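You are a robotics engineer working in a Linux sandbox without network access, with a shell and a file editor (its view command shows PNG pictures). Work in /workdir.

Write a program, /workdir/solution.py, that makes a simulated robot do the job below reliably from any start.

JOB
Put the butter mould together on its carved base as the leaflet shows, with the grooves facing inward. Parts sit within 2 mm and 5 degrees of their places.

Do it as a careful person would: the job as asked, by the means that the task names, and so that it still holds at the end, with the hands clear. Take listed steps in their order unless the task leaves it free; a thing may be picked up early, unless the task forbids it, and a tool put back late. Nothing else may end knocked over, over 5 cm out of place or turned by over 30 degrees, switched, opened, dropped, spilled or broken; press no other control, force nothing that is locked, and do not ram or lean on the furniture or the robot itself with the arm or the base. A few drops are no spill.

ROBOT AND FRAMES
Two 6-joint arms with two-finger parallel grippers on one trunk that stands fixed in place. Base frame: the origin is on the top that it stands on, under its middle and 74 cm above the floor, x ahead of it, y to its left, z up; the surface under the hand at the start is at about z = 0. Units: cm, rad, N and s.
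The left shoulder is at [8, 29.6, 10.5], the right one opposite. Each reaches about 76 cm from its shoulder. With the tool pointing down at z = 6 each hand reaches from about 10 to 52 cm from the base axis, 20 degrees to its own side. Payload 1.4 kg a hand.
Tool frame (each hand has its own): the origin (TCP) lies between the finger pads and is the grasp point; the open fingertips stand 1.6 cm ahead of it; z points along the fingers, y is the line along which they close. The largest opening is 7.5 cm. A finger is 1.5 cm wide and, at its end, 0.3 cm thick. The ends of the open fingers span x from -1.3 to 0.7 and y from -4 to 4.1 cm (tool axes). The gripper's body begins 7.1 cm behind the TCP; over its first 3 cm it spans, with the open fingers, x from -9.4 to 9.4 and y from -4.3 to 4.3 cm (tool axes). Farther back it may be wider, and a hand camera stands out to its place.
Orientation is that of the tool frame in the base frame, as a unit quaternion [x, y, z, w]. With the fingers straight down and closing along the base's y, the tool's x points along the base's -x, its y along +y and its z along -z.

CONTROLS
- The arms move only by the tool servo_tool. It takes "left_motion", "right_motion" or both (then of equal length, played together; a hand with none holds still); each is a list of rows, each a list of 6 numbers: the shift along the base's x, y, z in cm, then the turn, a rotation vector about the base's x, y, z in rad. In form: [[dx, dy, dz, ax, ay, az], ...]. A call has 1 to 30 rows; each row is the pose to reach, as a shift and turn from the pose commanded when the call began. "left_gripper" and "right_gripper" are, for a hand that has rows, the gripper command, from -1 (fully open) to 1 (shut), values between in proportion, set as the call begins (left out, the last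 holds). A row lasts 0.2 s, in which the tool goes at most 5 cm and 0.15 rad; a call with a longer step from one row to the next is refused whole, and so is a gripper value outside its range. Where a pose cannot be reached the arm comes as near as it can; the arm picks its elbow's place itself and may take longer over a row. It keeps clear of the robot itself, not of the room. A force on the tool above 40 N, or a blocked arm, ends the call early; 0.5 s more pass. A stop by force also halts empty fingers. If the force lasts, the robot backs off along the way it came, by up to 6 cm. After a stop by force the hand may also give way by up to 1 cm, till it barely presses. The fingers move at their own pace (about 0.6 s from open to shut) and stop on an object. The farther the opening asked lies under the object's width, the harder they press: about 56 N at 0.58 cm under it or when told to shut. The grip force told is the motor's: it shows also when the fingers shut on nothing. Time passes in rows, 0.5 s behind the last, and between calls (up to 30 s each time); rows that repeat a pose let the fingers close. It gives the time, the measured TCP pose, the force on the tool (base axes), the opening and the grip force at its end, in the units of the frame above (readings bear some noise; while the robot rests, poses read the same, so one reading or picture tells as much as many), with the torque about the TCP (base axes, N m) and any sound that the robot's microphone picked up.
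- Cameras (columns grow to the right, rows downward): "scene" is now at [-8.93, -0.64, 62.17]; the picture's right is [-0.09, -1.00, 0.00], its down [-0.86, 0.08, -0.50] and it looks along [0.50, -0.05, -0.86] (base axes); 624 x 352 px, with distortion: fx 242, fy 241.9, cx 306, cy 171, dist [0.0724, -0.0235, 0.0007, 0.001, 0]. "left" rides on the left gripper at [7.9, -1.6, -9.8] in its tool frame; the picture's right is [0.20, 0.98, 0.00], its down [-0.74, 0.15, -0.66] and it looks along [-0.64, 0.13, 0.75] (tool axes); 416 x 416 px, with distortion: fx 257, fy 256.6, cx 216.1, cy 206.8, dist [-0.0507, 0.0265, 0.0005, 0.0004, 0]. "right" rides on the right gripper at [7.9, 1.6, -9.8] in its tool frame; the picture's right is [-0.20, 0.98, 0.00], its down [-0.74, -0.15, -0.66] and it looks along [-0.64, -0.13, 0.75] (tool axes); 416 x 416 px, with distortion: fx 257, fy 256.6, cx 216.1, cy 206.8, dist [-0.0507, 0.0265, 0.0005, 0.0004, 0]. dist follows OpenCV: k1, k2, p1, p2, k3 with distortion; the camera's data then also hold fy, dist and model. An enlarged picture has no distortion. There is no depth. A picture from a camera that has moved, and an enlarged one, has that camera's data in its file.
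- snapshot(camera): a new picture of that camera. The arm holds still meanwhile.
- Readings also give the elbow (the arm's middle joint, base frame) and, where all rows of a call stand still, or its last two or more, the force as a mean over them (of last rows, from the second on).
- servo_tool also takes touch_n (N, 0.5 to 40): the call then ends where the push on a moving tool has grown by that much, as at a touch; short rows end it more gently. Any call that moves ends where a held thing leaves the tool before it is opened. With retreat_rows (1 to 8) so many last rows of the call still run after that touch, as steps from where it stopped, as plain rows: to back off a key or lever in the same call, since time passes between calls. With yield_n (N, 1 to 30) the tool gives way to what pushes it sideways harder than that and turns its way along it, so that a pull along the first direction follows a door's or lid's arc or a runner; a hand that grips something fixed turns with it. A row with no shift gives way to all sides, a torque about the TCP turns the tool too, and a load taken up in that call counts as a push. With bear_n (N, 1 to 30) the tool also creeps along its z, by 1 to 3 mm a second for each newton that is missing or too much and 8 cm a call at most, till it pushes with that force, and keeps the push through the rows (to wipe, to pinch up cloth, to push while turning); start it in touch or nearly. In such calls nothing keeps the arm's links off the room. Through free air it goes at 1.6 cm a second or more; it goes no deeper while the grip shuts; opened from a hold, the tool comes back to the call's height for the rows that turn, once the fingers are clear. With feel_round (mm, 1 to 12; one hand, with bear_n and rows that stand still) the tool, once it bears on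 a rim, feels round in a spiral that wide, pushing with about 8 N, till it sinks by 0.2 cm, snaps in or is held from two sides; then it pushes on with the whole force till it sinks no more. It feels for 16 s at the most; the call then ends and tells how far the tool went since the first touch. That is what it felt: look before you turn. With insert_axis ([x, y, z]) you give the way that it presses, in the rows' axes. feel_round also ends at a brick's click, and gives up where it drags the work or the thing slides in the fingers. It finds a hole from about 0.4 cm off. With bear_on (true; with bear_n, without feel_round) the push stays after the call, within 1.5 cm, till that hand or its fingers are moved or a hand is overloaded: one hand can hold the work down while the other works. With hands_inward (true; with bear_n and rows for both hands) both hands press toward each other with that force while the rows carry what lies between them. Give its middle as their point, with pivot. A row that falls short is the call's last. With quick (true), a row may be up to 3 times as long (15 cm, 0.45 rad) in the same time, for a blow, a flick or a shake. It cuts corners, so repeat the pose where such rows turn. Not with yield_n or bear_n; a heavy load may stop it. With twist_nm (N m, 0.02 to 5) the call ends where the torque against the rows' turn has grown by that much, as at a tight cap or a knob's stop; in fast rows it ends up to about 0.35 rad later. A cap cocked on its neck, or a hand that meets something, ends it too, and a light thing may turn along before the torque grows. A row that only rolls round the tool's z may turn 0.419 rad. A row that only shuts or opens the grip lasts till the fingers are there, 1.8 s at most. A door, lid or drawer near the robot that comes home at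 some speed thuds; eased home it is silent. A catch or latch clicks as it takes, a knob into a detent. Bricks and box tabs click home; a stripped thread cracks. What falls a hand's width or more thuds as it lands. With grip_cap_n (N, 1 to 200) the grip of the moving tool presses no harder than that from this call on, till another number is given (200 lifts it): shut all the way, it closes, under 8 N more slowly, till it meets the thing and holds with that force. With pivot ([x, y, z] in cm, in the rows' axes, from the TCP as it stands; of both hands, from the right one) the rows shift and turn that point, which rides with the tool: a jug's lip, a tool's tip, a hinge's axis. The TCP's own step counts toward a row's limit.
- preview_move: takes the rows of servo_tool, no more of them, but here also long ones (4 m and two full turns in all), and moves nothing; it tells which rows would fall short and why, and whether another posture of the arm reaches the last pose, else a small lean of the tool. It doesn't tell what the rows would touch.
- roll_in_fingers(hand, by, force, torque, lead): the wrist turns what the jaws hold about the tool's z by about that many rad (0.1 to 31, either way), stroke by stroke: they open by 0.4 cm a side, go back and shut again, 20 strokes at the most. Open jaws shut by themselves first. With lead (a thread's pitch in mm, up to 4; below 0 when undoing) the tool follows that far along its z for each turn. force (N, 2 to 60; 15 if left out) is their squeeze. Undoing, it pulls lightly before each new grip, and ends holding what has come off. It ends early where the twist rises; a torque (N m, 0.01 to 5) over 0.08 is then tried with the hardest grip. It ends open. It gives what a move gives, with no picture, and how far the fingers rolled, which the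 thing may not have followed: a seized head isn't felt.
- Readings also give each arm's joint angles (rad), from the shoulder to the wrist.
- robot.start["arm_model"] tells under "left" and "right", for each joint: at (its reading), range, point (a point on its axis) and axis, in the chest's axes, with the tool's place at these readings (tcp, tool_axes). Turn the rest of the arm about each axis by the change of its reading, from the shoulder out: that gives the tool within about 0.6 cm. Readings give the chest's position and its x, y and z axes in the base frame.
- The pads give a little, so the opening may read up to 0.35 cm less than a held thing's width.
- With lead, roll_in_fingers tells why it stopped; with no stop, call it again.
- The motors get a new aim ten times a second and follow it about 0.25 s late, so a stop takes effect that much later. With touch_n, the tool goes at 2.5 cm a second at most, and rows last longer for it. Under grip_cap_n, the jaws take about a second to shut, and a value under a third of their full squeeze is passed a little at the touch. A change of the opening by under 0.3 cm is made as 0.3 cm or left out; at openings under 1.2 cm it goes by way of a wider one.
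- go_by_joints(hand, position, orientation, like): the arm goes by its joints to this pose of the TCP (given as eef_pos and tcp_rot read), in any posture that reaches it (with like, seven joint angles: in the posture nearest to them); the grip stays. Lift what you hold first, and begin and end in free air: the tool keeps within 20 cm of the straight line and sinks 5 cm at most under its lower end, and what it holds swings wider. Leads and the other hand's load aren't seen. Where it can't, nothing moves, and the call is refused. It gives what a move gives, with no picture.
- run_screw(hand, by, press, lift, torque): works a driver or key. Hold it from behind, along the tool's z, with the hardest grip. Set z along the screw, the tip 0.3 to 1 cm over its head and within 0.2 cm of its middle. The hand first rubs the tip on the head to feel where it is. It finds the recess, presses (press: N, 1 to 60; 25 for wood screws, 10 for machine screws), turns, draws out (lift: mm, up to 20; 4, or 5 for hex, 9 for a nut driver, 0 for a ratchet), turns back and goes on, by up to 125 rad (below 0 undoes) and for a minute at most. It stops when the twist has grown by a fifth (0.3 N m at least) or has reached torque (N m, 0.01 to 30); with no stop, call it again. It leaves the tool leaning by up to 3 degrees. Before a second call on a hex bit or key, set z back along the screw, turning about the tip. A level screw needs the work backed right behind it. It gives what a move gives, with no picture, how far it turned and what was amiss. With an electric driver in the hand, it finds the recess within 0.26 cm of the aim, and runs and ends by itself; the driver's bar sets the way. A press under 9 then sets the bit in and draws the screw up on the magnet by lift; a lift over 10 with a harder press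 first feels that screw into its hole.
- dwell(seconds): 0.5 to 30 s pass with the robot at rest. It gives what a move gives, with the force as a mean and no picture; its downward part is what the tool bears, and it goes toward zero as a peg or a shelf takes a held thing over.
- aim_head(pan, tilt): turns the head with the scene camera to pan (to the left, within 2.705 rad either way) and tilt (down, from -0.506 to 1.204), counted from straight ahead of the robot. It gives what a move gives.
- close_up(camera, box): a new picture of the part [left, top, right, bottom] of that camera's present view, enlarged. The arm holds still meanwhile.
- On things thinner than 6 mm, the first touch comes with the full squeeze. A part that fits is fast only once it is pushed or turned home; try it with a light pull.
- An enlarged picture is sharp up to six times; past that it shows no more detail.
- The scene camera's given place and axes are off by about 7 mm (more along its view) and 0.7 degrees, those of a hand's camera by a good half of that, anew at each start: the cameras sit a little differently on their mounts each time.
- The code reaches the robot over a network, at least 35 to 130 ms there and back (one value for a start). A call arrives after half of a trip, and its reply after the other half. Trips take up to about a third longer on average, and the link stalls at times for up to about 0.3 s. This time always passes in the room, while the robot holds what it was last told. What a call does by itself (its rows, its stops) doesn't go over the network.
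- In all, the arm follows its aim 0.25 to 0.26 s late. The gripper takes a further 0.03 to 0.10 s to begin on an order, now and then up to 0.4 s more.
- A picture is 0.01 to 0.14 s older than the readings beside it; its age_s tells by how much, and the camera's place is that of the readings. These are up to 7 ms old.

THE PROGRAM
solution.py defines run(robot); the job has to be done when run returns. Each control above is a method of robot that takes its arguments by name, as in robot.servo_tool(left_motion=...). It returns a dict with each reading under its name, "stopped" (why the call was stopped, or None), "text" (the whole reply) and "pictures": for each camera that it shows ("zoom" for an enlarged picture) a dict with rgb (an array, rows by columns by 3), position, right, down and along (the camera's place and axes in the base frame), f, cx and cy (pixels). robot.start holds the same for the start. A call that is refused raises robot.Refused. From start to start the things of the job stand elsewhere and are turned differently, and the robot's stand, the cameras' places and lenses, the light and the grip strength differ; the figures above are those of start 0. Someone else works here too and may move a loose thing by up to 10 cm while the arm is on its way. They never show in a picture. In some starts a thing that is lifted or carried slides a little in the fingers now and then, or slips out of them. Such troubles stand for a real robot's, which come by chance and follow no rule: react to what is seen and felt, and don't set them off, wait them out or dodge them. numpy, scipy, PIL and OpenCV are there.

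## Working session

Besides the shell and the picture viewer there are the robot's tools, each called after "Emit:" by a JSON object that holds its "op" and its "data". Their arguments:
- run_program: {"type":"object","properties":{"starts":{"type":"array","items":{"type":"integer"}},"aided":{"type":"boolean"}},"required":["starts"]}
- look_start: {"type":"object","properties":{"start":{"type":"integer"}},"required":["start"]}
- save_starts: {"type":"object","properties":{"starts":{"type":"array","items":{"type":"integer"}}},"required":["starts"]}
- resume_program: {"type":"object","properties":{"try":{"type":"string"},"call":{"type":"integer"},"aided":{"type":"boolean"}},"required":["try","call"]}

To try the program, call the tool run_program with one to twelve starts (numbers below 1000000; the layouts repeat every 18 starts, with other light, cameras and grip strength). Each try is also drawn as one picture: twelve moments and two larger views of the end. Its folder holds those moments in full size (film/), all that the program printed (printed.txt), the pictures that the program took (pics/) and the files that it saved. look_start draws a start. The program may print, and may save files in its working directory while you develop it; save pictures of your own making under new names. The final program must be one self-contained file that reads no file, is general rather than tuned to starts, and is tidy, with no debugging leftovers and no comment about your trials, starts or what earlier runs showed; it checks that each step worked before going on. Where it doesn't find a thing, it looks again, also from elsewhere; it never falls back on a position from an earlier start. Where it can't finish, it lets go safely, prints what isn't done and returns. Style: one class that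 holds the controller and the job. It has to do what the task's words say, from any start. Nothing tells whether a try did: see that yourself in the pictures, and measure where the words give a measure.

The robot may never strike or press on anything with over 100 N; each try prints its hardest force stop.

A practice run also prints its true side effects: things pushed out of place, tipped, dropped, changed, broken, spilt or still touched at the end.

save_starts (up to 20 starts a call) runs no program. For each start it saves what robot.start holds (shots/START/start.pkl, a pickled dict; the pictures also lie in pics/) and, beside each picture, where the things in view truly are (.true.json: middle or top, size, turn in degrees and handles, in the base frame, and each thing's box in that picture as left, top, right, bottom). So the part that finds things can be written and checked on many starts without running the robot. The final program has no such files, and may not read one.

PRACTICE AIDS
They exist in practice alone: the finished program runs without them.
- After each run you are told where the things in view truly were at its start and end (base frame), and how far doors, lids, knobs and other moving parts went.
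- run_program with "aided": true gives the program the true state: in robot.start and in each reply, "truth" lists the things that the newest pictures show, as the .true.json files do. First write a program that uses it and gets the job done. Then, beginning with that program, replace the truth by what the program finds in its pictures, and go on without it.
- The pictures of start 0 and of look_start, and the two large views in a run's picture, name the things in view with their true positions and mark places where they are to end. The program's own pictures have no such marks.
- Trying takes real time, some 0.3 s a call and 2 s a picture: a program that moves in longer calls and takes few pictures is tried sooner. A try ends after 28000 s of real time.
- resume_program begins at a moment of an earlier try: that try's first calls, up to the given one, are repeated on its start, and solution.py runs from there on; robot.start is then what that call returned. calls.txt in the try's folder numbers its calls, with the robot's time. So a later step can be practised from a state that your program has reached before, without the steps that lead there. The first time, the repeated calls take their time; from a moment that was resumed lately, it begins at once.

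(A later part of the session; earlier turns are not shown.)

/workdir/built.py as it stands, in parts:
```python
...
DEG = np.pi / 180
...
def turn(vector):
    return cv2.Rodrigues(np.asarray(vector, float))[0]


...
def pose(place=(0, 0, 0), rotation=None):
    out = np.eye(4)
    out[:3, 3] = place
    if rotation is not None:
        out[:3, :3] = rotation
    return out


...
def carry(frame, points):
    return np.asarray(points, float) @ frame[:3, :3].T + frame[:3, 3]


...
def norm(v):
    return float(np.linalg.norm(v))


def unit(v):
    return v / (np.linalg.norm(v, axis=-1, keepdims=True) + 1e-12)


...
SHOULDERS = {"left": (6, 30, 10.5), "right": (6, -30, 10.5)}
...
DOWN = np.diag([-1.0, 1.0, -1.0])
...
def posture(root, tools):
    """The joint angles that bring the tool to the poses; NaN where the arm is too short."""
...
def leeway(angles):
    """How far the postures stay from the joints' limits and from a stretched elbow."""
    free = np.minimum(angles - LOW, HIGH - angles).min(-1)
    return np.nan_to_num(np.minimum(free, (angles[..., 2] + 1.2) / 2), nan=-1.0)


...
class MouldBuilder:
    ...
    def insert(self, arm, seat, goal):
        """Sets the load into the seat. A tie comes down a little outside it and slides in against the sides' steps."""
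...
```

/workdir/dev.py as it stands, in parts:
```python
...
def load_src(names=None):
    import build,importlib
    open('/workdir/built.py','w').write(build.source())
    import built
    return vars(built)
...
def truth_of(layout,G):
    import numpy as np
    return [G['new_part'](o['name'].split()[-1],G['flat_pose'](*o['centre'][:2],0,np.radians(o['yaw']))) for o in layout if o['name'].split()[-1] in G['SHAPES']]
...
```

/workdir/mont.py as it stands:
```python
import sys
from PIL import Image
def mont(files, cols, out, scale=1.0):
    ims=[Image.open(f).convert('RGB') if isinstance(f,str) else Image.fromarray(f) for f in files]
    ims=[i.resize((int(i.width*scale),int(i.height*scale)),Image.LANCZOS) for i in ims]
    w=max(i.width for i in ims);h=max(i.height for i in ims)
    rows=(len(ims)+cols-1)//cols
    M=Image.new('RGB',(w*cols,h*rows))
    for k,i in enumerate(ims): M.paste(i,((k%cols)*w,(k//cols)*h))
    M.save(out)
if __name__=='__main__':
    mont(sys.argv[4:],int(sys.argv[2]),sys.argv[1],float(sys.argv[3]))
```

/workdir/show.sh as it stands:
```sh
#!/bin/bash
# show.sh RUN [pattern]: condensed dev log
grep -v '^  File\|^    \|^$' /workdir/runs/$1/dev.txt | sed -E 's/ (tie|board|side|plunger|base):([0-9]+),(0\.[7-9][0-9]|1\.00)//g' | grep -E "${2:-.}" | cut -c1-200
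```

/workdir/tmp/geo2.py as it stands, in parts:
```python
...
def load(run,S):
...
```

Emit:
{"op": "run_program", "data": {"starts": [19,21,25,26]}}

```text
start 19: the program ran to its end; ended at 322 s after 224 calls; force stops 0; side effects: none; picture: runs/013_start19/film.png
truly, at the start (base frame, cm): carved mould base middle [30.2, 32.6, 1.1], turned -49.0 degrees; grooved mould side middle [53.7, 39.7, 3.1], turned -130.0 degrees; mould end board middle [26.6, 12.2, 2.7], turned -170.0 degrees; brass tie middle [31.6, 1.7, 1.3], turned -13.0 degrees; grooved mould side middle [58.8, 35.3, 3.1], turned -148.0 degrees; mould end board middle [25.1, -3.6, 2.7], turned -137.0 degrees; brass tie middle [44.7, 9.4, 1.3], turned 162.0 degrees; butter plunger middle [61.2, 24.0, 4.2], turned -140.0 degrees; glazed butter bowl middle [23.5, -43.3, 3.6], turned 135.0 degrees; butter mould leaflet middle [63.4, -0.9, 13.3], turned -136.0 degrees
truly, at the end (base frame, cm): carved mould base middle [30.2, 32.6, 1.1], turned -49.0 degrees; grooved mould side middle [33.0, 35.0, 4.5], turned 131.0 degrees; mould end board middle [34.1, 28.2, 4.9], turned -49.0 degrees; brass tie middle [41.3, 42.3, 1.3], turned -151.0 degrees; grooved mould side middle [27.4, 30.2, 4.5], turned -49.0 degrees; mould end board middle [26.4, 37.0, 4.9], turned -49.0 degrees; brass tie middle [44.7, 9.4, 1.3], turned 162.0 degrees; butter plunger middle [61.2, 24.0, 4.2], turned -140.0 degrees; glazed butter bowl middle [23.5, -43.3, 3.6], turned 135.0 degrees
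224 the left arm cannot rise
224 the left arm cannot rise
224 the left arm cannot rise
224 the left arm cannot rise
224 the left arm cannot rise
224 the left arm cannot rise
224 the left arm cannot rise
224 the left arm cannot rise
224 the left arm cannot rise
224 the left arm cannot rise
calls 225 real 542 cpu 38 seated 4

start 21: the program ran to its end; ended at 470 s after 324 calls; force stops 0; side effects: none; picture: runs/013_start21/film.png
truly, at the start (base frame, cm): carved mould base middle [36.5, -16.7, 1.1], turned -141.0 degrees; grooved mould side middle [17.8, -9.7, 3.1], turned -30.0 degrees; mould end board middle [46.2, -36.6, 2.7], turned -75.0 degrees; brass tie middle [74.4, -30.3, 1.3], turned -99.0 degrees; grooved mould side middle [24.0, 1.0, 3.1], turned -26.0 degrees; mould end board middle [56.3, -30.2, 2.7], turned -45.0 degrees; brass tie middle [64.4, -35.8, 1.3], turned -140.0 degrees; butter plunger middle [28.3, 12.6, 4.2], turned 46.0 degrees; coarse salt crock middle [21.2, 45.3, 6.0], turned -30.0 degrees; butter mould leaflet middle [57.4, 1.1, 13.3], turned -51.0 degrees
truly, at the end (base frame, cm): carved mould base middle [36.5, -16.7, 1.1], turned -141.0 degrees; grooved mould side middle [38.8, -19.6, 4.5], turned 39.0 degrees; mould end board middle [32.0, -20.4, 4.9], turned -141.0 degrees; brass tie middle [42.2, -12.1, 7.1], turned 40.0 degrees; grooved mould side middle [34.1, -13.9, 4.5], turned -141.0 degrees; mould end board middle [41.0, -13.0, 4.9], turned -140.0 degrees; brass tie middle [30.7, -21.4, 7.1], turned 39.0 degrees; butter plunger middle [36.5, -16.6, 6.4], turned 40.0 degrees; coarse salt crock middle [21.2, 45.3, 6.0], turned -30.0 degrees
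255 row 1 steps farther than a row can; nothing moved
The butter mould is put together.
calls 324 real 755 cpu 45 seated 7

start 25: the program ran to its end; ended at 905 s after 674 calls; force stops 0; side effects: none; picture: runs/013_start25/film.png
truly, at the start (base frame, cm): carved mould base middle [44.6, 20.7, 1.1], turned -28.0 degrees; grooved mould side middle [51.3, 50.1, 3.1], turned -113.0 degrees; mould end board middle [18.7, 23.8, 2.7], turned -144.0 degrees; brass tie middle [37.3, 3.5, 1.3], turned -164.0 degrees; grooved mould side middle [63.1, 32.1, 3.1], turned -161.0 degrees; mould end board middle [25.8, 2.9, 2.7], turned -113.0 degrees; brass tie middle [31.2, 10.2, 1.3], turned -33.0 degrees; butter plunger middle [30.3, 37.6, 4.2], turned 122.0 degrees; glazed butter bowl middle [23.5, -36.3, 3.6], turned 135.0 degrees; butter mould leaflet middle [60.0, 0.9, 13.3], turned -137.0 degrees
truly, at the end (base frame, cm): carved mould base middle [44.7, 20.7, 1.1], turned -28.0 degrees; grooved mould side middle [46.5, 23.9, 4.5], turned 152.0 degrees; mould end board middle [49.8, 18.0, 4.9], turned 152.0 degrees; brass tie middle [37.3, 3.5, 1.3], turned -164.0 degrees; grooved mould side middle [42.9, 17.4, 4.5], turned -29.0 degrees; mould end board middle [39.6, 23.4, 4.9], turned -28.0 degrees; brass tie middle [38.2, 24.2, 7.1], turned -29.0 degrees; butter plunger middle [30.3, 37.6, 4.2], turned 122.0 degrees; glazed butter bowl middle [23.5, -36.3, 3.6], turned 135.0 degrees
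163 the right hand does not see the parts where they were
187 the right hand does not see the parts where they were
483 the right hand does not see the parts where they were
498 out of the right arm's reach
535 out of the right arm's reach
576 the right hand does not see the parts where they were
605 the right hand does not see the parts where they were
637 row 1 steps farther than a row can; nothing moved
666 no way to take the tie
673 no way to take the tie
calls 674 real 1250 cpu 97 seated 5

start 26: the program ran to its end; ended at 529 s after 406 calls; force stops 0; side effects: none; picture: runs/013_start26/film.png
truly, at the start (base frame, cm): carved mould base middle [46.7, -16.8, 1.1], turned 33.0 degrees; grooved mould side middle [18.5, -17.1, 3.1], turned -35.0 degrees; mould end board middle [30.4, -31.6, 2.7], turned -69.0 degrees; brass tie middle [27.8, -15.8, 1.3], turned 9.0 degrees; grooved mould side middle [19.3, -4.8, 3.1], turned -82.0 degrees; mould end board middle [47.8, -40.2, 2.7], turned -41.0 degrees; brass tie middle [54.7, -47.1, 1.3], turned 84.0 degrees; butter plunger middle [27.3, 12.1, 4.2], turned 89.0 degrees; coarse salt crock middle [21.2, 45.3, 6.0], turned -30.0 degrees; butter mould leaflet middle [61.9, 1.6, 13.3], turned -43.0 degrees
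truly, at the end (base frame, cm): carved mould base middle [46.7, -16.8, 1.1], turned 32.0 degrees; grooved mould side middle [48.7, -20.0, 4.5], turned 32.0 degrees; mould end board middle [51.6, -13.7, 4.9], turned -148.0 degrees; brass tie middle [40.4, -20.8, 7.1], turned 32.0 degrees; grooved mould side middle [44.7, -13.7, 4.5], turned -148.0 degrees; mould end board middle [41.8, -19.9, 4.9], turned -148.0 degrees; brass tie middle [54.7, -47.1, 1.3], turned 84.0 degrees; butter plunger middle [27.3, 12.1, 4.2], turned 89.0 degrees; coarse salt crock middle [21.2, 45.3, 6.0], turned -30.0 degrees
64 the side slipped out of the fingers
364 no way to take the tie
371 no way to take the tie
376 no way to take the tie
381 no way to take the tie
386 no way to take the tie
391 no way to take the tie
396 no way to take the tie
401 no way to take the tie
406 no way to take the tie
calls 407 real 821 cpu 60 seated 5
```

```bash
cd /workdir && ./show.sh 013_start19 'plan|TROUBLE|seat |put|survey' | uniq -f2 | tail -22; echo; ./show.sh 013_start21 'TROUBLE|seat |put|hover|entered|down' | cut -c1-110 | tail -42
```

```text
224 322s plan tie at [44.39  9.51] n=1 left cost 3.1 slant 15 twist 0 pad [0.  0.  2.6] -> seat [7.4 0.  5.8]
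224 322s plan tie at [44.39  9.51] n=1 left cost 3.1 slant 15 twist 0 pad [0.  0.  2.6] -> seat [-7.4  0.   5.8]
224 322s plan tie at [40.53 43.25] n=1 left cost 1.3 slant 8 twist 0 pad [0.  0.  2.4] -> seat [7.4 0.  5.8]
224 322s TROUBLE the left arm cannot rise
224 322s survey: board(33.8,28.2,5.0)S tie(40.5,43.2,1.3) plunger(61.0,24.2,4.2) board(26.0,37.1,5.0)S tie(44.4,9.5,1.3) base(29.9,32.7,1.1) side(32.6,35.2,4.6)S side(27.2,30.2,4.6)S
224 322s TROUBLE the left arm cannot rise
224 322s survey: board(33.8,28.2,5.0)S tie(40.5,43.2,1.3) plunger(61.0,24.2,4.2) board(26.0,37.1,5.0)S tie(44.4,9.5,1.3) base(29.9,32.7,1.1) side(32.6,35.2,4.6)S side(27.2,30.2,4.6)S
224 322s TROUBLE the left arm cannot rise
224 322s survey: board(33.8,28.2,5.0)S tie(40.5,43.2,1.3) plunger(61.0,24.2,4.2) board(26.0,37.1,5.0)S tie(44.4,9.5,1.3) base(29.9,32.7,1.1) side(32.6,35.2,4.6)S side(27.2,30.2,4.6)S
224 322s TROUBLE the left arm cannot rise
224 322s survey: board(33.8,28.2,5.0)S tie(40.5,43.2,1.3) plunger(61.0,24.2,4.2) board(26.0,37.1,5.0)S tie(44.4,9.5,1.3) base(29.9,32.7,1.1) side(32.6,35.2,4.6)S side(27.2,30.2,4.6)S
224 322s TROUBLE the left arm cannot rise
224 322s survey: board(33.8,28.2,5.0)S tie(40.5,43.2,1.3) plunger(61.0,24.2,4.2) board(26.0,37.1,5.0)S tie(44.4,9.5,1.3) base(29.9,32.7,1.1) side(32.6,35.2,4.6)S side(27.2,30.2,4.6)S
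224 322s TROUBLE the left arm cannot rise
224 322s survey: board(33.8,28.2,5.0)S tie(40.5,43.2,1.3) plunger(61.0,24.2,4.2) board(26.0,37.1,5.0)S tie(44.4,9.5,1.3) base(29.9,32.7,1.1) side(32.6,35.2,4.6)S side(27.2,30.2,4.6)S
224 322s TROUBLE the left arm cannot rise
224 322s survey: board(33.8,28.2,5.0)S tie(40.5,43.2,1.3) plunger(61.0,24.2,4.2) board(26.0,37.1,5.0)S tie(44.4,9.5,1.3) base(29.9,32.7,1.1) side(32.6,35.2,4.6)S side(27.2,30.2,4.6)S
224 322s TROUBLE the left arm cannot rise
224 322s survey: board(33.8,28.2,5.0)S tie(40.5,43.2,1.3) plunger(61.0,24.2,4.2) board(26.0,37.1,5.0)S tie(44.4,9.5,1.3) base(29.9,32.7,1.1) side(32.6,35.2,4.6)S side(27.2,30.2,4.6)S
224 322s TROUBLE the left arm cannot rise
224 322s survey: board(33.8,28.2,5.0)S tie(40.5,43.2,1.3) plunger(61.0,24.2,4.2) board(26.0,37.1,5.0)S tie(44.4,9.5,1.3) base(29.9,32.7,1.1) side(32.6,35.2,4.6)S side(27.2,30.2,4.6)S
224 322s TROUBLE the left arm cannot rise

84 125s plan board at [ 56.23 -29.95] n=1 right cost 1.0 slant 23 twist 0 pad [0.  0.  4.4] -> seat [-5.8  0. 
84 125s plan board at [ 46.02 -36.41] n=1 right cost 0.1 slant 8 twist 0 pad [0.  0.  4.4] -> seat [-5.8  0.  
89 132s plan board at [ 46.09 -36.36] n=1 right cost 0.1 slant 8 twist 0 pad [0.  0.  4.4] -> seat [-5.8  0.  
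98 144s plan board at [ 45.81 -36.34] n=1 right cost 0.1 slant 8 twist -0 pad [ 0.04 -0.04  4.23] -> seat [-5.
109 160s hover seen [-1.0 -0.5 0.6 | -0.14 0.00 -0.02] F [-1.4, -0.1, -1.6] w 0.72
110 165s entered [-0.1 -1.5 0.4 | -0.04 -0.45 -0.00] F [1.3, 0.5, 0.0] w 0.72
113 168s down seen [0.2 -0.8 2.1 | -0.36 -0.25 0.08] F [0.5, -0.9, 2.3] w 0.72
117 171s seat board 58 0.95 [0.3 0.0 0.7 | -0.45 0.34 0.26]
117 171s plan board at [ 55.89 -29.98] n=1 right cost 1.5 slant 23 twist 0 pad [0.  0.  4.4] -> seat [5.8 0.  
122 178s plan board at [ 56.13 -29.92] n=1 right cost 1.4 slant 23 twist 0 pad [0.  0.  4.4] -> seat [5.8 0.  
131 191s plan board at [ 56.2  -29.98] n=1 right cost 1.1 slant 22 twist -0 pad [0.04 0.07 4.05] -> seat [5.8 
142 207s hover seen [-1.1 -0.7 1.4 | -0.29 0.03 0.03] F [-1.4, -0.9, -1.2] w 0.69
143 213s entered [0.1 0.2 0.2 | 0.01 -0.03 0.30] F [0.9, -0.2, -0.1] w 0.69
146 216s down seen [0.1 -0.5 3.0 | -0.11 -0.31 0.05] F [0.4, 0.4, 0.8] w 0.69
150 219s seat board 57 0.96 [0.1 0.2 0.7 | -0.07 0.25 -0.10]
171 253s put down [0.5 0.1 -0.3 | -0.09 -0.39 0.13] F [0.0, 0.4, 3.9] w 1.05
174 255s plan tie at [26.86 -3.48] n=1 right cost 2.0 slant 7 twist 0 pad [0.  0.  2.4] -> seat [7.4 0.  5.8]
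174 255s plan tie at [26.86 -3.48] n=1 right cost 1.1 slant 0 twist 0 pad [0.  0.  2.4] -> seat [-7.4  0.   5.
174 255s plan tie at [26.86 -3.48] n=1 right cost 1.1 slant 0 twist 0 pad [0.  0.  2.4] -> seat [-7.4  0.   5.
179 264s plan tie at [26.74 -3.47] n=1 right cost 1.1 slant 0 twist 0 pad [0.  0.  2.4] -> seat [-7.4  0.   5.
188 276s plan tie at [26.57 -3.61] n=1 right cost 0.5 slant 1 twist -0 pad [0.04 0.01 2.07] -> seat [-7.4  0. 
199 292s hover seen [0.8 1.7 -1.1 | 0.06 0.08 0.22] F [-0.4, -0.1, -0.7] w 1.02
200 297s entered [0.2 1.4 -0.5 | 0.05 -0.43 0.21] F [-0.2, -0.8, -2.3] w 1.02
204 303s down seen [0.6 0.7 1.1 | -0.27 -0.40 -0.06] F [0.2, -0.1, 0.7] w 1.02
208 306s seat tie 98 0.89 [0.6 0.5 0.4 | -0.07 -0.42 -0.05]
230 340s put down [-3.0 3.1 -1.1 | -0.67 1.66 1.86] F [-1.6, -5.1, 12.0] w 1.05
233 342s plan tie at [20.91 -8.06] n=1 right cost 1.8 slant 7 twist 0 pad [0.  0.  2.4] -> seat [7.4 0.  5.8]
238 350s plan tie at [20.63 -7.92] n=1 right cost 1.9 slant 7 twist 0 pad [0.  0.  2.4] -> seat [7.4 0.  5.8]
247 362s plan tie at [20.85 -7.95] n=1 right cost 1.1 slant 20 twist -0 pad [ 0.22 -0.38  2.85] -> seat [7.4 0
255 375s TROUBLE row 1 steps farther than a row can; nothing moved
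264 385s plan tie at [ 22.18 -41.73] n=1 right cost 1.1 slant 9 twist 0 pad [ 0.13 -0.25  2.93] -> seat [7.4 0
275 403s hover seen [-0.7 0.3 1.8 | 0.14 -0.19 0.26] F [2.9, 2.4, -0.1] w 1.02
276 408s entered [-0.9 -0.4 0.0 | 0.15 0.05 0.14] F [-1.6, -1.2, -2.1] w 1.02
280 414s down seen [0.5 -0.7 0.7 | 0.43 -0.47 0.35] F [2.4, 2.3, 0.0] w 1.02
284 417s seat tie 103 0.96 [0.2 -0.7 0.3 | 0.71 0.36 0.37]
284 417s plan plunger at [27.91 13.21] n=1 right cost 0.9 slant 23 twist 0 pad [0.  0.  7.1] -> seat [0.  0.  
288 422s plan plunger at [28.   12.97] n=1 right cost 0.8 slant 15 twist 0 pad [0.  0.  7.1] -> seat [0.  0.  
297 435s plan plunger at [28.06 12.74] n=1 right cost 0.3 slant 14 twist -0 pad [-0.02 -0.    7.07] -> seat [0
308 452s hover seen [1.1 -0.2 -1.0 | 0.05 -0.17 -0.27] F [0.8, -0.3, -0.9] w 2.82
309 457s entered [0.1 -0.2 0.9 | -0.10 -0.03 0.23] F [-0.3, -0.3, -1.1] w 2.82
312 461s down seen [1.4 -0.6 0.4 | -0.19 -0.38 1.15] F [1.3, 1.5, 1.9] w 2.82
316 464s seat plunger 97 0.76 [0.8 -0.1 1.9 | 0.88 0.93 -0.05]
```

```bash
cd /workdir && ./show.sh 013_start25 'plan|TROUBLE|seat |put|survey' | uniq -f2 | cut -c1-150
```

```text
16 14s survey: board(18.2,24.7,2.7) board(25.5,3.8,2.7) side(51.0,51.2,3.1) tie(37.0,4.4,1.3) tie(30.8,11.1,1.3) plunger(29.9,38.7,4.2) side(62.9,33.2
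16 14s plan side at [50.97 51.21] n=1 left cost 0.9 slant 22 twist 0 pad [0. 0. 5.] -> seat [ 0.  -3.7  1.4]
16 14s plan side at [50.97 51.21] n=1 left cost 8.2 slant 22 twist 0 pad [0. 0. 5.] -> rest [24.5 19.5 -0. ]
16 14s plan side at [62.88 33.17] n=1 left cost 2.5 slant 38 twist 0 pad [0. 0. 5.] -> seat [ 0.  -3.7  1.4]
16 14s plan side at [62.88 33.17] n=1 left cost 9.2 slant 38 twist 0 pad [0. 0. 5.] -> rest [18.5 15.  -0. ]
16 14s plan side at [50.97 51.21] n=1 left cost 0.9 slant 22 twist 0 pad [0. 0. 5.] -> seat [ 0.  -3.7  1.4]
20 33s plan side at [51.05 51.2 ] n=1 left cost 0.9 slant 22 twist 0 pad [0. 0. 5.] -> seat [ 0.  -3.7  1.4]
29 46s plan side at [51.02 51.97] n=1 left cost 0.6 slant 19 twist -0 pad [1.03 0.   4.57] -> seat [ 0.  -3.7  1.4]
48 73s seat side 260 0.97 [0.0 -0.3 0.5 | -0.01 0.03 -0.10]
48 73s plan side at [62.96 33.2 ] n=1 left cost 9.2 slant 38 twist 0 pad [0. 0. 5.] -> rest [22. 15. -0.]
53 78s plan side at [62.92 33.22] n=1 left cost 8.9 slant 38 twist 0 pad [0. 0. 5.] -> rest [24.  17.5 -0. ]
62 91s plan side at [62.25 33.04] n=1 left cost 8.6 slant 38 twist 0 pad [-0.07  0.02  4.93] -> rest [19.5 15.5 -0. ]
69 102s put down [0.3 1.5 0.9 | 0.32 -0.05 0.06] F [-3.8, -2.5, 7.5] w 1.37
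72 104s plan side at [19.48 15.46] n=1 left cost 0.3 slant 8 twist 0 pad [0. 0. 5.] -> seat [0.  3.7 1.4]
78 115s plan side at [19.6  15.47] n=1 left cost 0.4 slant 8 twist 0 pad [0. 0. 5.] -> seat [0.  3.7 1.4]
87 127s plan side at [19.57 15.66] n=1 left cost 0.1 slant 8 twist 0 pad [-0.02 -0.02  4.99] -> seat [0.  3.7 1.4]
106 153s seat side 233 0.98 [-0.7 0.4 0.7 | -0.30 0.10 -0.00]
106 153s plan board at [18.22 24.66] n=1 left cost 0.9 slant 7 twist 0 pad [0.  0.  4.4] -> seat [5.8 0.  2.2]
106 153s plan board at [18.22 24.66] n=1 right cost 9.9 slant 60 twist 0 pad [0.  1.5 4.4] -> seat [-5.8  0.   2.2]
106 153s plan board at [25.48  3.73] n=1 left cost 0.6 slant 15 twist 0 pad [0.  0.  4.4] -> seat [5.8 0.  2.2]
106 153s plan board at [25.48  3.73] n=1 left cost 9.8 slant 52 twist 0 pad [ 0.  -1.5  4.4] -> seat [-5.8  0.   2.2]
106 153s plan board at [25.48  3.73] n=1 left cost 0.6 slant 15 twist 0 pad [0.  0.  4.4] -> seat [5.8 0.  2.2]
111 161s plan board at [25.4   3.84] n=1 left cost 0.6 slant 15 twist 0 pad [0.  0.  4.4] -> seat [5.8 0.  2.2]
120 172s plan board at [25.39  4.11] n=1 left cost 0.5 slant 15 twist -0 pad [-0.02 -0.06  4.34] -> seat [5.8 0.  2.2]
139 200s seat board 67 0.99 [-0.3 0.7 1.1 | -0.60 -0.04 -0.35]
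139 200s plan board at [18.22 24.66] n=1 right cost 9.9 slant 60 twist 0 pad [0.  1.5 4.4] -> seat [-5.8  0.   2.2]
146 213s plan board at [18.24 24.61] n=1 right cost 7.5 slant 52 twist 0 pad [0.  0.  4.4] -> seat [-5.8  0.   2.2]
155 225s plan board at [18.14 24.35] n=1 right cost 5.5 slant 53 twist 0 pad [-0.06 -0.14  4.26] -> seat [-5.8  0.   2.2]
163 237s TROUBLE the right hand does not see the parts where they were
172 246s survey: board(21.4,-39.7,26.1) board(39.2,24.4,5.0)S side(46.1,24.9,4.6)S tie(37.0,4.4,1.3) tie(30.9,11.1,1.3) plunger(30.0,38.7,4.2) side(42
172 246s plan board at [ 20.8  -39.14] n=1 right cost 6.3 slant 53 twist 1 pad [-0.06 -0.1   4.26] -> seat [-5.8  0.   2.2]
187 273s TROUBLE the right hand does not see the parts where they were
197 286s survey: board(20.9,-39.7,26.6) board(39.2,24.4,5.0)S side(46.1,25.0,4.6)S tie(37.0,4.4,1.3) tie(30.9,11.1,1.3) plunger(30.1,38.8,4.2) side(42
197 286s plan board at [ 20.23 -39.2 ] n=1 right cost 18.0 slant 53 twist 1 pad [-0.03  0.11  4.15] -> rest [25.5 24.5 -0. ]
205 301s put down [0.9 -1.6 3.8 | -0.56 -0.18 -0.35] F [0.0, 0.7, 1.3] w 0.7
208 303s plan board at [25.51 24.6 ] n=1 right cost 6.9 slant 52 twist 0 pad [0.  0.  4.4] -> seat [-5.8  0.   2.2]
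213 308s plan board at [25.78 24.97] n=1 right cost 6.9 slant 52 twist 0 pad [0.  0.  4.4] -> seat [-5.8  0.   2.2]
222 321s plan board at [25.71 24.39] n=1 right cost 18.0 slant 53 twist 0 pad [-0.06  0.14  4.01] -> rest [26.5 25.  -0. ]
229 329s put down [1.5 -1.6 3.3 | -0.70 -0.07 -0.29] F [-0.2, -0.4, 1.0] w 0.7
232 332s plan board at [26.41 25.11] n=1 right cost 7.0 slant 52 twist 0 pad [0.  0.  4.4] -> seat [-5.8  0.   2.2]
237 337s plan board at [26.6  25.37] n=1 right cost 6.8 slant 52 twist 0 pad [0.  0.  4.4] -> seat [-5.8  0.   2.2]
246 349s plan board at [26.62 24.68] n=1 right cost 18.0 slant 56 twist 0 pad [-0.08  0.09  4.15] -> rest [27.5 24.5 -0. ]
253 359s put down [0.5 -2.2 2.2 | -0.86 -0.07 0.17] F [-0.3, -2.0, 1.2] w 0.7
256 362s plan board at [27.69 24.62] n=1 right cost 9.8 slant 60 twist 0 pad [0.  1.5 4.4] -> seat [-5.8  0.   2.2]
261 367s plan board at [27.81 24.84] n=1 right cost 6.8 slant 52 twist 0 pad [0.  0.  4.4] -> seat [-5.8  0.   2.2]
270 379s plan board at [28.   25.14] n=1 right cost 17.8 slant 51 twist 0 pad [-0.13 -0.52  4.38] -> rest [28.  24.5 -0. ]
277 389s put down [0.3 0.1 -2.8 | -0.08 0.09 0.31] F [-2.0, -4.1, 0.1] w 0.7
280 392s plan board at [28.12 24.29] n=1 right cost 9.8 slant 60 twist 0 pad [0.  1.5 4.4] -> seat [-5.8  0.   2.2]
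285 397s plan board at [27.92 23.9 ] n=1 right cost 7.2 slant 52 twist 0 pad [0.  0.  4.4] -> seat [-5.8  0.   2.2]
294 409s plan board at [27.89 23.19] n=1 right cost 18.0 slant 55 twist 0 pad [-0.06  0.04  4.01] -> rest [26. 17. -0.]
301 418s put down [1.5 -1.7 2.6 | -0.66 -0.40 0.15] F [-2.1, -1.7, 1.3] w 0.7
304 421s plan board at [26.16 17.2 ] n=1 right cost 14.2 slant 60 twist -20 pad [0.  1.5 4.4] -> seat [-5.8  0.   2.2]
309 426s plan board at [26.28 17.3 ] n=1 right cost 6.8 slant 52 twist 0 pad [0.  0.  4.4] -> seat [-5.8  0.   2.2]
318 439s plan board at [26.08 16.8 ] n=1 right cost 15.0 slant 54 twist 0 pad [-0.05  0.12  4.16] -> rest [26.5 23.  -0. ]
325 448s put down [0.2 -1.8 2.5 | -0.82 -0.12 -0.23] F [0.4, 1.3, 1.2] w 0.7
328 450s plan board at [26.58 23.12] n=1 right cost 9.8 slant 60 twist 0 pad [0.  1.5 4.4] -> seat [-5.8  0.   2.2]
333 456s plan board at [26.68 23.27] n=1 right cost 7.0 slant 52 twist 0 pad [0.  0.  4.4] -> seat [-5.8  0.   2.2]
342 468s plan board at [26.63 22.74] n=1 right cost 18.0 slant 53 twist 0 pad [-0.06  0.05  3.81] -> rest [24.5 25.5 -0. ]
349 478s put down [2.3 0.2 1.2 | -0.40 0.12 0.10] F [-0.1, -5.9, -0.9] w 0.7
352 480s plan board at [24.3  25.58] n=1 right cost 6.3 slant 52 twist 0 pad [0.  0.  4.4] -> seat [-5.8  0.   2.2]
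357 486s plan board at [24.37 25.75] n=1 right cost 6.3 slant 52 twist 0 pad [0.  0.  4.4] -> seat [-5.8  0.   2.2]
366 499s plan board at [24.36 25.07] n=1 right cost 14.8 slant 53 twist -0 pad [-0.05  0.17  4.15] -> rest [26.  26.5 -0. ]
374 510s put down [1.0 -2.7 2.6 | -0.87 -0.09 -0.10] F [1.7, 3.5, 1.6] w 0.7
377 512s plan board at [25.97 26.86] n=1 right cost 9.8 slant 60 twist 0 pad [0.  1.5 4.4] -> seat [-5.8  0.   2.2]
382 518s plan board at [26.06 26.84] n=1 right cost 6.9 slant 52 twist 0 pad [0.  0.  4.4] -> seat [-5.8  0.   2.2]
391 530s plan board at [26.18 26.39] n=1 right cost 18.0 slant 53 twist 0 pad [-0.06  0.08  4.15] -> rest [24.  24.5 -0. ]
398 539s put down [1.5 -2.2 3.2 | -0.87 -0.20 0.22] F [-0.1, 0.3, 1.1] w 0.7
401 542s plan board at [24.1  24.82] n=1 right cost 6.6 slant 52 twist 0 pad [0.  0.  4.4] -> seat [-5.8  0.   2.2]
406 547s plan board at [24.14 24.78] n=1 right cost 6.8 slant 52 twist 0 pad [0.  0.  4.4] -> seat [-5.8  0.   2.2]
415 559s plan board at [23.94 24.39] n=1 right cost 17.9 slant 53 twist 0 pad [-0.05  0.22  4.17] -> rest [25. 24. -0.]
422 568s put down [0.4 -2.6 2.4 | -0.58 -0.07 -0.18] F [0.5, 0.7, 1.1] w 0.7
425 571s plan board at [25.15 24.17] n=1 right cost 9.8 slant 60 twist 0 pad [0.  1.5 4.4] -> seat [-5.8  0.   2.2]
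430 577s plan board at [25.19 24.37] n=1 right cost 7.2 slant 52 twist 0 pad [0.  0.  4.4] -> seat [-5.8  0.   2.2]
439 589s plan board at [25.22 23.97] n=1 right cost 18.0 slant 53 twist -0 pad [-0.06  0.01  4.14] -> rest [25.5 18.5 -0. ]
446 598s put down [0.8 -1.8 1.8 | -0.39 0.20 0.18] F [-2.0, -4.7, 1.3] w 0.7
449 600s plan board at [25.54 18.76] n=1 right cost 9.8 slant 60 twist 0 pad [0.  1.5 4.4] -> seat [-5.8  0.   2.2]
454 606s plan board at [25.52 18.8 ] n=1 right cost 7.1 slant 52 twist 0 pad [0.  0.  4.4] -> seat [-5.8  0.   2.2]
463 618s plan board at [25.39 18.54] n=1 right cost 5.5 slant 54 twist -0 pad [-0.03  0.07  4.31] -> seat [-5.8  0.   2.2]
483 652s TROUBLE the right hand does not see the parts where they were
494 665s survey: board(20.9,-39.2,27.1) board(38.7,24.4,5.0)S side(45.7,25.1,4.6)S tie(36.7,4.4,1.3) tie(30.5,11.1,1.3) plunger(29.5,38.8,4.2) side(42
494 665s plan board at [ 20.32 -38.69] n=1 right cost 7.0 slant 53 twist 0 pad [-0.04  0.3   4.18] -> seat [-5.8  0.   2.2]
498 673s TROUBLE out of the right arm's reach
506 680s survey: board(20.9,-39.4,26.2) board(38.7,24.4,5.0)S side(45.7,25.1,4.6)S tie(36.7,4.4,1.3) tie(30.5,11.1,1.3) plunger(29.5,38.8,4.2) side(42
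506 680s plan board at [ 20.29 -38.93] n=1 right cost 18.0 slant 52 twist -0 pad [-0.05  0.23  4.24] -> rest [24.5 15.5 -0. ]
513 692s put down [1.7 -1.8 2.1 | -0.41 -0.49 0.33] F [-0.2, 0.5, 2.8] w 0.7
516 695s plan board at [24.7  15.76] n=1 right cost 6.9 slant 52 twist 0 pad [0.  0.  4.4] -> seat [-5.8  0.   2.2]
521 700s plan board at [24.7  15.76] n=1 right cost 7.0 slant 52 twist 0 pad [0.  0.  4.4] -> seat [-5.8  0.   2.2]
530 712s plan board at [24.54 15.56] n=1 right cost 7.1 slant 52 twist 0 pad [-0.04  0.2   4.29] -> seat [-5.8  0.   2.2]
535 718s TROUBLE out of the right arm's reach
543 725s survey: board(20.6,-39.4,26.4) board(38.7,24.4,5.0)S side(45.6,25.1,4.6)S tie(36.7,4.5,1.3) tie(30.5,11.2,1.3) plunger(29.4,38.8,4.2) side(42
543 725s plan board at [ 19.96 -38.91] n=1 right cost 17.9 slant 52 twist 0 pad [-0.05  0.22  4.31] -> rest [25. 25. -0.]
550 738s put down [2.7 -1.7 1.2 | -0.03 -0.27 0.14] F [0.3, 5.4, 2.4] w 0.7
553 740s plan board at [25.04 25.24] n=1 right cost 6.9 slant 52 twist 0 pad [0.  0.  4.4] -> seat [-5.8  0.   2.2]
558 746s plan board at [25.04 25.34] n=1 right cost 6.8 slant 52 twist 0 pad [0.  0.  4.4] -> seat [-5.8  0.   2.2]
567 759s plan board at [24.94 24.95] n=1 right cost 6.3 slant 53 twist -0 pad [-0.04  0.12  4.24] -> seat [-5.8  0.   2.2]
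576 772s TROUBLE the right hand does not see the parts where they were
586 783s survey: board(20.5,-39.3,26.4) board(38.7,24.5,4.9)S side(45.5,25.1,4.6)S tie(36.7,4.5,1.3) tie(30.5,11.1,1.3) plunger(29.3,38.7,4.2) side(42
586 783s plan board at [ 19.85 -38.8 ] n=1 right cost 6.5 slant 53 twist 0 pad [-0.04  0.14  4.25] -> seat [-5.8  0.   2.2]
605 813s TROUBLE the right hand does not see the parts where they were
615 824s survey: board(49.0,19.2,5.0)S board(38.7,24.6,5.0)S side(45.6,25.1,4.6)S tie(36.6,4.5,1.3) tie(30.4,11.1,1.3) plunger(29.3,38.8,4.2) side(42.
615 824s plan tie at [36.61  4.45] n=1 left cost 1.0 slant 8 twist 0 pad [0.  0.  2.2] -> seat [7.4 0.  5.8]
615 824s plan tie none
615 824s plan tie at [30.42 11.13] n=1 left cost 1.0 slant 8 twist 0 pad [0.  0.  2.2] -> seat [7.4 0.  5.8]
615 824s plan tie none
615 824s plan tie at [30.42 11.13] n=1 left cost 1.0 slant 8 twist 0 pad [0.  0.  2.2] -> seat [7.4 0.  5.8]
620 836s plan tie at [30.55 11.16] n=1 left cost 1.0 slant 8 twist 0 pad [0.  0.  2.2] -> seat [7.4 0.  5.8]
629 848s plan tie at [30.42 10.59] n=1 left cost 2.0 slant 33 twist -0 pad [0.19 0.67 2.89] -> seat [7.4 0.  5.8]
637 858s TROUBLE row 1 steps farther than a row can; nothing moved
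646 868s survey: board(49.1,19.2,5.0)S board(38.7,24.5,5.0)S side(45.6,25.2,4.6)S tie(36.7,4.5,1.3) tie(21.3,42.0,26.6) plunger(29.4,38.8,4.2) side(42
646 868s plan tie at [21.96 42.42] n=2 left cost 0.6 slant 1 twist 0 pad [0.04 0.07 2.43] -> seat [7.4 0.  5.8]
666 898s seat tie 111 0.92 [-0.6 -1.1 0.4 | 0.26 -0.34 -0.05]
666 898s plan tie none
666 898s TROUBLE no way to take the tie
673 905s survey: board(49.1,19.0,5.0)S board(38.8,24.4,5.0)S side(45.6,25.0,4.6)S tie(36.8,4.4,1.3) tie(37.5,25.3,7.1)S plunger(29.5,38.7,4.2) side(42
673 905s plan tie none
673 905s TROUBLE no way to take the tie
```

```bash
cd /workdir && cat > tmp/reach2.py <<'E'
import sys; sys.path.insert(0,'/workdir')
from dev import *
G=load_src(); globals().update(G)
np.set_printoptions(precision=2,suppress=True,linewidth=170)
home=pose((0,0,10.5))
print('max r for tilt 0,5,10,15,20 deg (leeway .03), limiting joint')
for z in (2,4,6,8,10,12,14,16):
    o=[]
    for t in (0,5,10,15,20):
        rs=np.arange(20,70,.25); A=posture(home,np.array([pose((r,0,z),turn(-Y*t*DEG)@DOWN) for r in rs])); ok=leeway(A)>.03
        k=np.flatnonzero(ok).max() if ok.any() else 0; o.append(f'{rs[k]:.1f}')
        if t==0: a=A[k]
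    print(z,o,a)
LAY=pickle.load(open('tmp/layouts.pkl','rb'))
for s in range(18):
    b=[p for p in truth_of(LAY[s],G) if p.kind=='base'][0]; o=[]
    for n,sh in SHOULDERS.items():
        for x in (7.4,-7.4):
            p=carry(b.pose,(x,0,0))[:2]-sh[:2]; o.append(f"{n[0]} r{norm(p):.0f} a{np.degrees(np.arccos(abs(unit(p)@b.pose[:2,0]))):.0f}")
    print(s,o)
E
python3 tmp/reach2.py
```

```text
max r for tilt 0,5,10,15,20 deg (leeway .03), limiting joint
2 ['46.2', '48.5', '50.5', '52.8', '55.0'] [ 0.    1.12 -1.04  1.49  0.   -0.  ]
4 ['45.2', '47.8', '50.0', '52.0', '54.2'] [ 0.    1.04 -0.97  1.5   0.   -0.  ]
6 ['44.0', '46.8', '49.0', '51.2', '53.5'] [ 0.    0.95 -0.88  1.5   0.   -0.  ]
8 ['42.5', '45.5', '48.2', '50.2', '52.5'] [ 0.    0.86 -0.8   1.5   0.   -0.  ]
10 ['40.5', '44.0', '47.0', '49.2', '51.5'] [ 0.    0.75 -0.68  1.5   0.   -0.  ]
12 ['38.2', '42.0', '45.2', '48.2', '50.5'] [ 0.    0.64 -0.58  1.51  0.   -0.  ]
14 ['35.0', '39.5', '43.5', '46.8', '49.2'] [ 0.    0.5  -0.43  1.5   0.   -0.  ]
16 ['30.5', '36.5', '41.0', '44.8', '48.0'] [ 0.    0.31 -0.25  1.51  0.   -0.  ]
0 ['l r53 a40', 'l r43 a53', 'r r40 a39', 'r r30 a57']
1 ['l r29 a43', 'l r21 a72', 'r r64 a68', 'r r71 a57']
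2 ['l r54 a85', 'l r57 a70', 'r r38 a15', 'r r24 a25']
3 ['l r57 a77', 'l r56 a88', 'r r26 a20', 'r r40 a13']
4 ['l r59 a71', 'l r66 a58', 'r r30 a33', 'r r20 a57']
5 ['l r63 a26', 'l r50 a34', 'r r46 a39', 'r r35 a54']
6 ['l r46 a67', 'l r43 a86', 'r r21 a9', 'r r36 a5']
7 ['l r47 a12', 'l r33 a18', 'r r65 a74', 'r r63 a87']
8 ['l r63 a75', 'l r61 a89', 'r r50 a13', 'r r36 a18']
9 ['l r39 a16', 'l r53 a12', 'r r39 a85', 'r r43 a65']
10 ['l r59 a48', 'l r51 a61', 'r r23 a51', 'r r34 a32']
11 ['l r62 a22', 'l r49 a28', 'r r36 a89', 'r r39 a66']
12 ['l r34 a50', 'l r45 a36', 'r r65 a63', 'r r59 a75']
13 ['l r59 a71', 'l r66 a59', 'r r24 a9', 'r r38 a6']
14 ['l r56 a89', 'l r58 a74', 'r r32 a7', 'r r46 a5']
15 ['l r49 a29', 'l r62 a22', 'r r31 a65', 'r r40 a46']
16 ['l r45 a51', 'l r37 a69', 'r r49 a49', 'r r59 a38']
17 ['l r57 a74', 'l r55 a89', 'r r49 a6', 'r r34 a8']
```

```bash
cd /workdir && ./show.sh 013_start26 | grep -v "plan tie none" | awk '$1>=48 && $1<=75 || $1>=270 && $1<=366' | cut -c1-160 | uniq -f2; sed -n '/^16[0-9] /p;/^18[0-9] /p' runs/013_start25/dev.txt | cut -c1-220
```

```text
49 76s   look10 r sw=0.00 hand[-0.3 0.6 -0.2 | 0.02 0.07 0.10] st=0.5
49 76s seat side 199 0.79 [0.6 -0.0 0.7 | 0.36 -0.03 -0.13]
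49 76s plan side at [ 18.22 -16.09] n=1 right cost 0.6 slant 15 twist 0 pad [0. 0. 5.] -> seat [ 0.  -3.7  1.4]
54 83s   look11 r sw=0.14 hand[1.6 0.7 0.1 | 0.38 -0.29 -0.18] st=0.8 tie:30,0.60
54 83s plan side at [ 18.21 -16.02] n=1 right cost 0.6 slant 15 twist 0 pad [0. 0. 5.] -> seat [ 0.  -3.7  1.4]
57 86s   look12 r sw=0.00 hand[-0.5 -0.3 0.6 | -0.01 -0.00 0.15] st=0.6 tie:62,0.68
60 92s at grip [-0.3 -0.3 -0.5 | 0.03 -0.00 0.21] F [0.5, 0.6, 0.9] w 3.36
63 95s   look13 r sw=0.00 hand[0.2 -0.3 0.4 | -0.03 -0.12 -0.01] st=0.4 load[0.9 -0.2 -1.5 | 0.09 -0.05 0.04]
63 95s plan side at [ 18.14 -16.28] n=1 right cost 0.3 slant 15 twist 0 pad [0.13 0.02 4.88] -> seat [ 0.  -3.7  1.4]
64 97s TROUBLE the side slipped out of the fingers
73 103s survey: board(30.3,-30.7,2.7) board(47.6,-39.1,2.7) tie(54.4,-45.8,1.3) tie(27.5,-14.8,1.3) side(44.4,-12.6,4.6)S plunger(26.9,13.2,4.2) base(46.3,-15.7
73 103s plan side at [ 18.4  -15.55] n=1 right cost 15.9 slant 90 twist 0 pad [-4.  -0.3  3.1] -> rest [ 58.26 -27.17   8.  ]
271 376s   look76 l sw=0.00 hand[0.3 0.9 0.7 | -0.11 -0.12 0.29] st=0.8 base:60,0.65
271 376s plan board at [37.98 -4.71] n=1 left cost 5.1 slant 52 twist 0 pad [0.  0.  4.4] -> seat [5.8 0.  2.2]
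274 380s   look77 l sw=0.12 hand[-0.8 -1.9 -0.3 | -0.03 -0.04 -0.19] st=0.8 base:96,0.65
274 380s   look78 l sw=0.22 hand[-0.8 -1.9 -0.3 | -0.03 -0.04 -0.19] st=0.8 base:96,0.65
277 386s at grip [0.0 1.2 -1.9 | 0.33 0.07 0.24] F [0.6, 0.2, -0.7] w 2.79
280 389s   look79 l sw=0.00 hand[-0.1 0.3 -0.6 | 0.11 0.07 0.02] st=0.5 board:54,0.69 base:92,0.65 load[-1.8 0.6 -5.1 | -0.03 0.11 0.43]
280 389s   look80 l sw=0.10 hand[-0.1 0.3 -0.6 | 0.12 0.07 0.02] st=0.5 board:54,0.69 base:92,0.65 load[-1.8 0.6 -5.1 | -0.03 0.11 0.43]
280 389s   look81 l sw=0.20 hand[-0.1 0.3 -0.6 | 0.12 0.07 0.02] st=0.5 board:53,0.68 base:92,0.65 load[-1.8 0.6 -5.1 | -0.04 0.11 0.44]
280 389s plan board at [37.69 -4.05] n=1 left cost 13.6 slant 53 twist 0 pad [-0.07 -0.29  3.94] -> rest [30.  -6.5 -0. ]
284 393s   look82 l sw=0.14 hand[0.4 -0.1 0.7 | 0.02 -0.08 -0.15] st=0.5 load[3.2 -0.2 1.4 | -0.04 -1.59 -0.11]
286 396s   look83 l sw=0.00 hand[1.0 1.9 0.4 | -0.14 -0.09 0.13] st=1.1 load[0.3 -0.1 -0.6 | 0.02 -0.28 -0.01]
287 398s put down [1.9 -2.7 3.4 | -1.10 0.00 0.07] F [-1.0, 2.4, 2.4] w 0.7
290 401s   look84 l sw=0.00 hand[-0.3 -0.3 -1.8 | -0.12 -0.14 0.03] st=1.8
290 401s plan board at [30.46 -6.78] n=1 left cost 5.1 slant 52 twist 0 pad [0.  0.  4.4] -> seat [5.8 0.  2.2]
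295 405s   look85 l sw=0.00 hand[0.2 -0.6 0.7 | -0.04 0.07 0.06] st=0.6
295 405s plan board at [30.47 -6.77] n=1 left cost 5.1 slant 52 twist 0 pad [0.  0.  4.4] -> seat [5.8 0.  2.2]
298 409s   look86 l sw=0.12 hand[-0.5 0.2 -0.2 | -0.09 -0.20 -0.01] st=1.0 tie:16,0.69
301 415s at grip [1.3 0.3 -0.3 | -0.16 -0.13 0.28] F [0.8, -1.0, -0.8] w 2.79
304 418s   look87 l sw=0.00 hand[-0.1 0.1 -0.1 | 0.04 -0.08 -0.00] st=0.4 base:60,0.65 load[0.2 0.4 -2.9 | 0.07 0.14 0.17]
304 418s   look88 l sw=0.09 hand[-0.1 0.1 -0.1 | 0.04 -0.09 -0.01] st=0.5 base:62,0.66 load[0.2 0.4 -2.9 | 0.07 0.14 0.17]
304 418s   look89 l sw=0.19 hand[-0.1 0.1 -0.1 | 0.04 -0.09 -0.01] st=0.5 base:62,0.66 load[0.2 0.4 -2.9 | 0.07 0.14 0.17]
304 418s plan board at [30.43 -6.33] n=1 left cost 4.4 slant 53 twist -0 pad [-0.04 -0.24  4.24] -> seat [5.8 0.  2.2]
308 422s   look90 l sw=0.15 hand[-1.4 -1.6 2.2 | -0.07 0.22 -0.00] st=1.1 base:89,0.66 load[0.4 0.1 -0.5 | -0.03 -0.18 0.03]
312 429s   look91 l sw=0.13 hand[0.6 1.1 -2.1 | 0.07 0.19 -0.04] st=0.7 base:165,0.53 load[0.0 -0.0 -0.3 | -0.15 0.91 -0.00]
315 433s   look92 l sw=0.00 hand[0.2 0.4 -0.0 | 0.05 0.09 0.04] st=0.6 base:167,0.57 load[-0.1 -0.0 -0.2 | -0.04 -0.19 0.07]
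315 433s hover seen [0.6 0.1 0.8 | -0.07 0.10 0.16] F [-0.6, 0.9, -0.9] w 0.7
316 438s entered [-0.6 -0.2 2.5 | -0.06 -0.03 0.50] F [-0.5, -0.1, -0.1] w 0.7
319 441s   look93 l sw=0.00 hand[-0.7 -1.0 0.2 | -0.03 -0.03 -0.07] st=0.5 base:246,0.53 load[0.3 0.0 -0.3 | -0.06 0.33 0.08]
319 441s   look94 l sw=0.11 hand[-0.7 -1.0 0.2 | -0.03 -0.03 -0.07] st=0.5 base:246,0.53 load[0.3 0.0 -0.3 | -0.06 0.31 0.08]
319 441s   look95 l sw=0.21 hand[-0.7 -1.0 0.2 | -0.03 -0.03 -0.07] st=0.5 base:246,0.53 load[0.3 0.0 -0.3 | -0.06 0.31 0.08]
319 441s down seen [0.1 -0.0 5.1 | 0.20 -0.27 0.38] F [-0.4, 0.4, 0.8] w 0.7
322 446s   look96 l sw=0.00 hand[0.2 0.2 -0.0 | 0.00 -0.02 0.05] st=0.2 base:263,0.56 load[0.0 0.0 -0.5 | -0.05 0.31 0.07]
322 446s   look97 l sw=0.09 hand[0.2 0.2 -0.0 | 0.00 -0.02 0.05] st=0.2 base:263,0.56 load[0.0 0.0 -0.5 | -0.04 0.40 0.07]
322 446s   look98 l sw=0.19 hand[0.3 0.1 -0.2 | 0.01 -0.03 0.05] st=0.3 base:263,0.55 load[0.1 0.0 -0.6 | -0.04 0.39 0.07]
322 446s down seen [0.8 0.5 2.7 | 0.17 0.04 0.03] F [-2.3, 2.0, -1.4] w 0.7
326 449s   look99 l sw=0.00 hand[-0.6 -0.2 -0.3 | 0.00 0.09 -0.05] st=0.4 base:157,0.61
326 449s seat board 25 0.92 [1.2 0.1 0.7 | -0.39 -0.89 -0.49]
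326 449s plan tie at [ 54.34 -45.58] n=1 right cost 2.3 slant 23 twist 0 pad [0.  0.  2.6] -> seat [-7.4  0.   5.8]
326 449s plan tie at [ 27.32 -14.85] n=1 right cost 1.5 slant 7 twist 0 pad [0.  0.  2.6] -> seat [-7.4  0.   5.8]
333 463s   look100 r sw=0.13 hand[-1.1 0.6 0.3 | -0.01 -0.03 0.27] st=0.6 side:29,0.69 base:98,0.59
333 463s plan tie at [ 27.29 -14.68] n=1 right cost 1.0 slant 8 twist 0 pad [0.  0.  2.2] -> seat [-7.4  0.   5.8]
338 475s   look101 r sw=0.13 hand[-0.7 0.1 -0.6 | 0.05 0.59 0.05] st=1.1 base:92,0.62
341 482s at grip [0.5 -0.2 0.1 | 0.13 0.24 0.02] F [-0.8, -0.1, 0.8] w 3.12
344 484s   look102 r sw=0.00 hand[0.1 0.6 0.3 | 0.08 -0.07 0.08] st=0.5 base:87,0.60 load[0.5 -0.1 0.2 | 0.01 -0.36 0.09]
344 484s   look103 r sw=0.09 hand[-0.4 0.3 -0.7 | -0.02 0.26 0.14] st=0.9 load[0.5 -0.1 0.2 | 0.01 -0.40 0.08]
344 484s plan tie at [ 27.22 -14.73] n=1 right cost 0.6 slant 8 twist 0 pad [-0.01  0.05  2.21] -> seat [-7.4  0.   5.8]
348 488s   look104 r sw=0.13 hand[-0.4 -0.4 1.2 | 0.29 -0.09 -0.16] st=0.7 load[0.0 -0.1 0.1 | -0.02 0.10 0.06]
352 494s   look105 r sw=0.00 hand[0.5 0.6 0.3 | 0.11 0.01 0.19] st=0.7 load[0.1 -0.0 0.2 | 0.00 -0.43 -0.10]
355 499s   look106 r sw=0.00 hand[0.0 -0.3 -0.2 | 0.06 0.10 -0.00] st=0.5 load[-0.1 -0.1 -0.0 | -0.01 0.07 0.00]
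355 499s hover seen [-0.8 -0.3 -0.7 | 0.09 0.01 0.14] F [-1.3, 0.8, -0.4] w 1.04
356 504s entered [-0.8 0.4 -0.2 | 0.15 -0.12 -0.11] F [0.4, -0.5, -2.2] w 1.04
360 509s   look107 r sw=0.00 hand[-0.1 -0.1 0.1 | 0.07 0.06 -0.00] st=0.4 base:216,0.68 load[0.1 0.1 -0.1 | -0.00 0.14 0.03]
360 509s down seen [-0.2 -0.1 1.3 | -0.18 0.03 0.01] F [0.3, 0.5, -0.3] w 1.04
364 512s   look108 r sw=0.00 hand[0.4 0.2 0.3 | -0.06 -0.23 0.06] st=0.9
364 512s seat tie 147 0.93 [0.2 -0.4 0.5 | 0.51 -1.10 0.08]
364 512s TROUBLE no way to take the tie
163 237s   look38 r sw=0.14 hand[1.4 -3.7 -0.4 | -0.11 0.06 0.08] st=1.3 board:76,0.92 board:32,0.84 side:148,0.64 tie:70,0.97 tie:18,0.94 plunger:68,0.87 side:179,0.62 base:131,0.78 load[0.5 0.1 -1.5 | 0.20 0.28 0.07]
163 237s   look39 r sw=0.24 hand[1.4 -3.7 -0.4 | -0.11 0.06 0.08] st=1.3 board:76,0.92 board:32,0.84 side:148,0.64 tie:70,0.97 tie:18,0.94 plunger:68,0.87 side:179,0.62 base:131,0.78 load[0.5 0.1 -1.5 | 0.20 0.28 0.07]
163 237s TROUBLE the right hand does not see the parts where they were
180 260s   look41 r sw=0.15 hand[-1.4 -1.0 -2.1 | -0.22 0.12 0.17] st=0.8 board:79,0.97 board:40,0.88 side:124,0.89 tie:72,0.97 tie:19,0.95 plunger:68,0.87 side:188,0.95 base:134,0.78 load[0.2 0.1 -1.3 | 0.12 0.98 0.23]
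183 265s   look42 r sw=0.00 hand[-0.3 0.2 0.9 | 0.04 0.08 0.18] st=0.8 board:77,0.94 board:35,0.94 side:132,0.86 tie:70,0.97 tie:18,0.89 plunger:69,0.86 side:190,0.98 base:140,0.76 load[-0.2 -0.0 -0.2 | -0.04 -0.50 0.01]
183 265s hover seen [-0.6 -0.9 5.4 | -0.91 0.01 0.29] F [3.5, 2.4, 1.4] w 0.7
184 270s entered [-0.4 0.3 0.6 | 0.05 0.04 0.01] F [3.4, 2.7, 0.4] w 0.7
187 273s   look43 r sw=0.12 hand[1.0 -0.9 1.0 | -0.00 -0.13 -0.12] st=0.6 board:28,1.00 side:81,0.90 tie:73,0.96 tie:21,0.90 plunger:68,0.85 side:122,0.62 base:239,0.62 load[1.2 0.0 0.2 | 0.08 0.48 -0.13]
187 273s   look44 r sw=0.22 hand[1.0 -0.9 1.0 | -0.00 -0.13 -0.12] st=0.6 board:28,1.00 side:81,0.90 tie:73,0.96 tie:21,0.90 plunger:68,0.85 side:123,0.61 base:235,0.63 load[1.2 0.0 0.2 | 0.08 0.48 -0.13]
187 273s TROUBLE the right hand does not see the parts where they were
```

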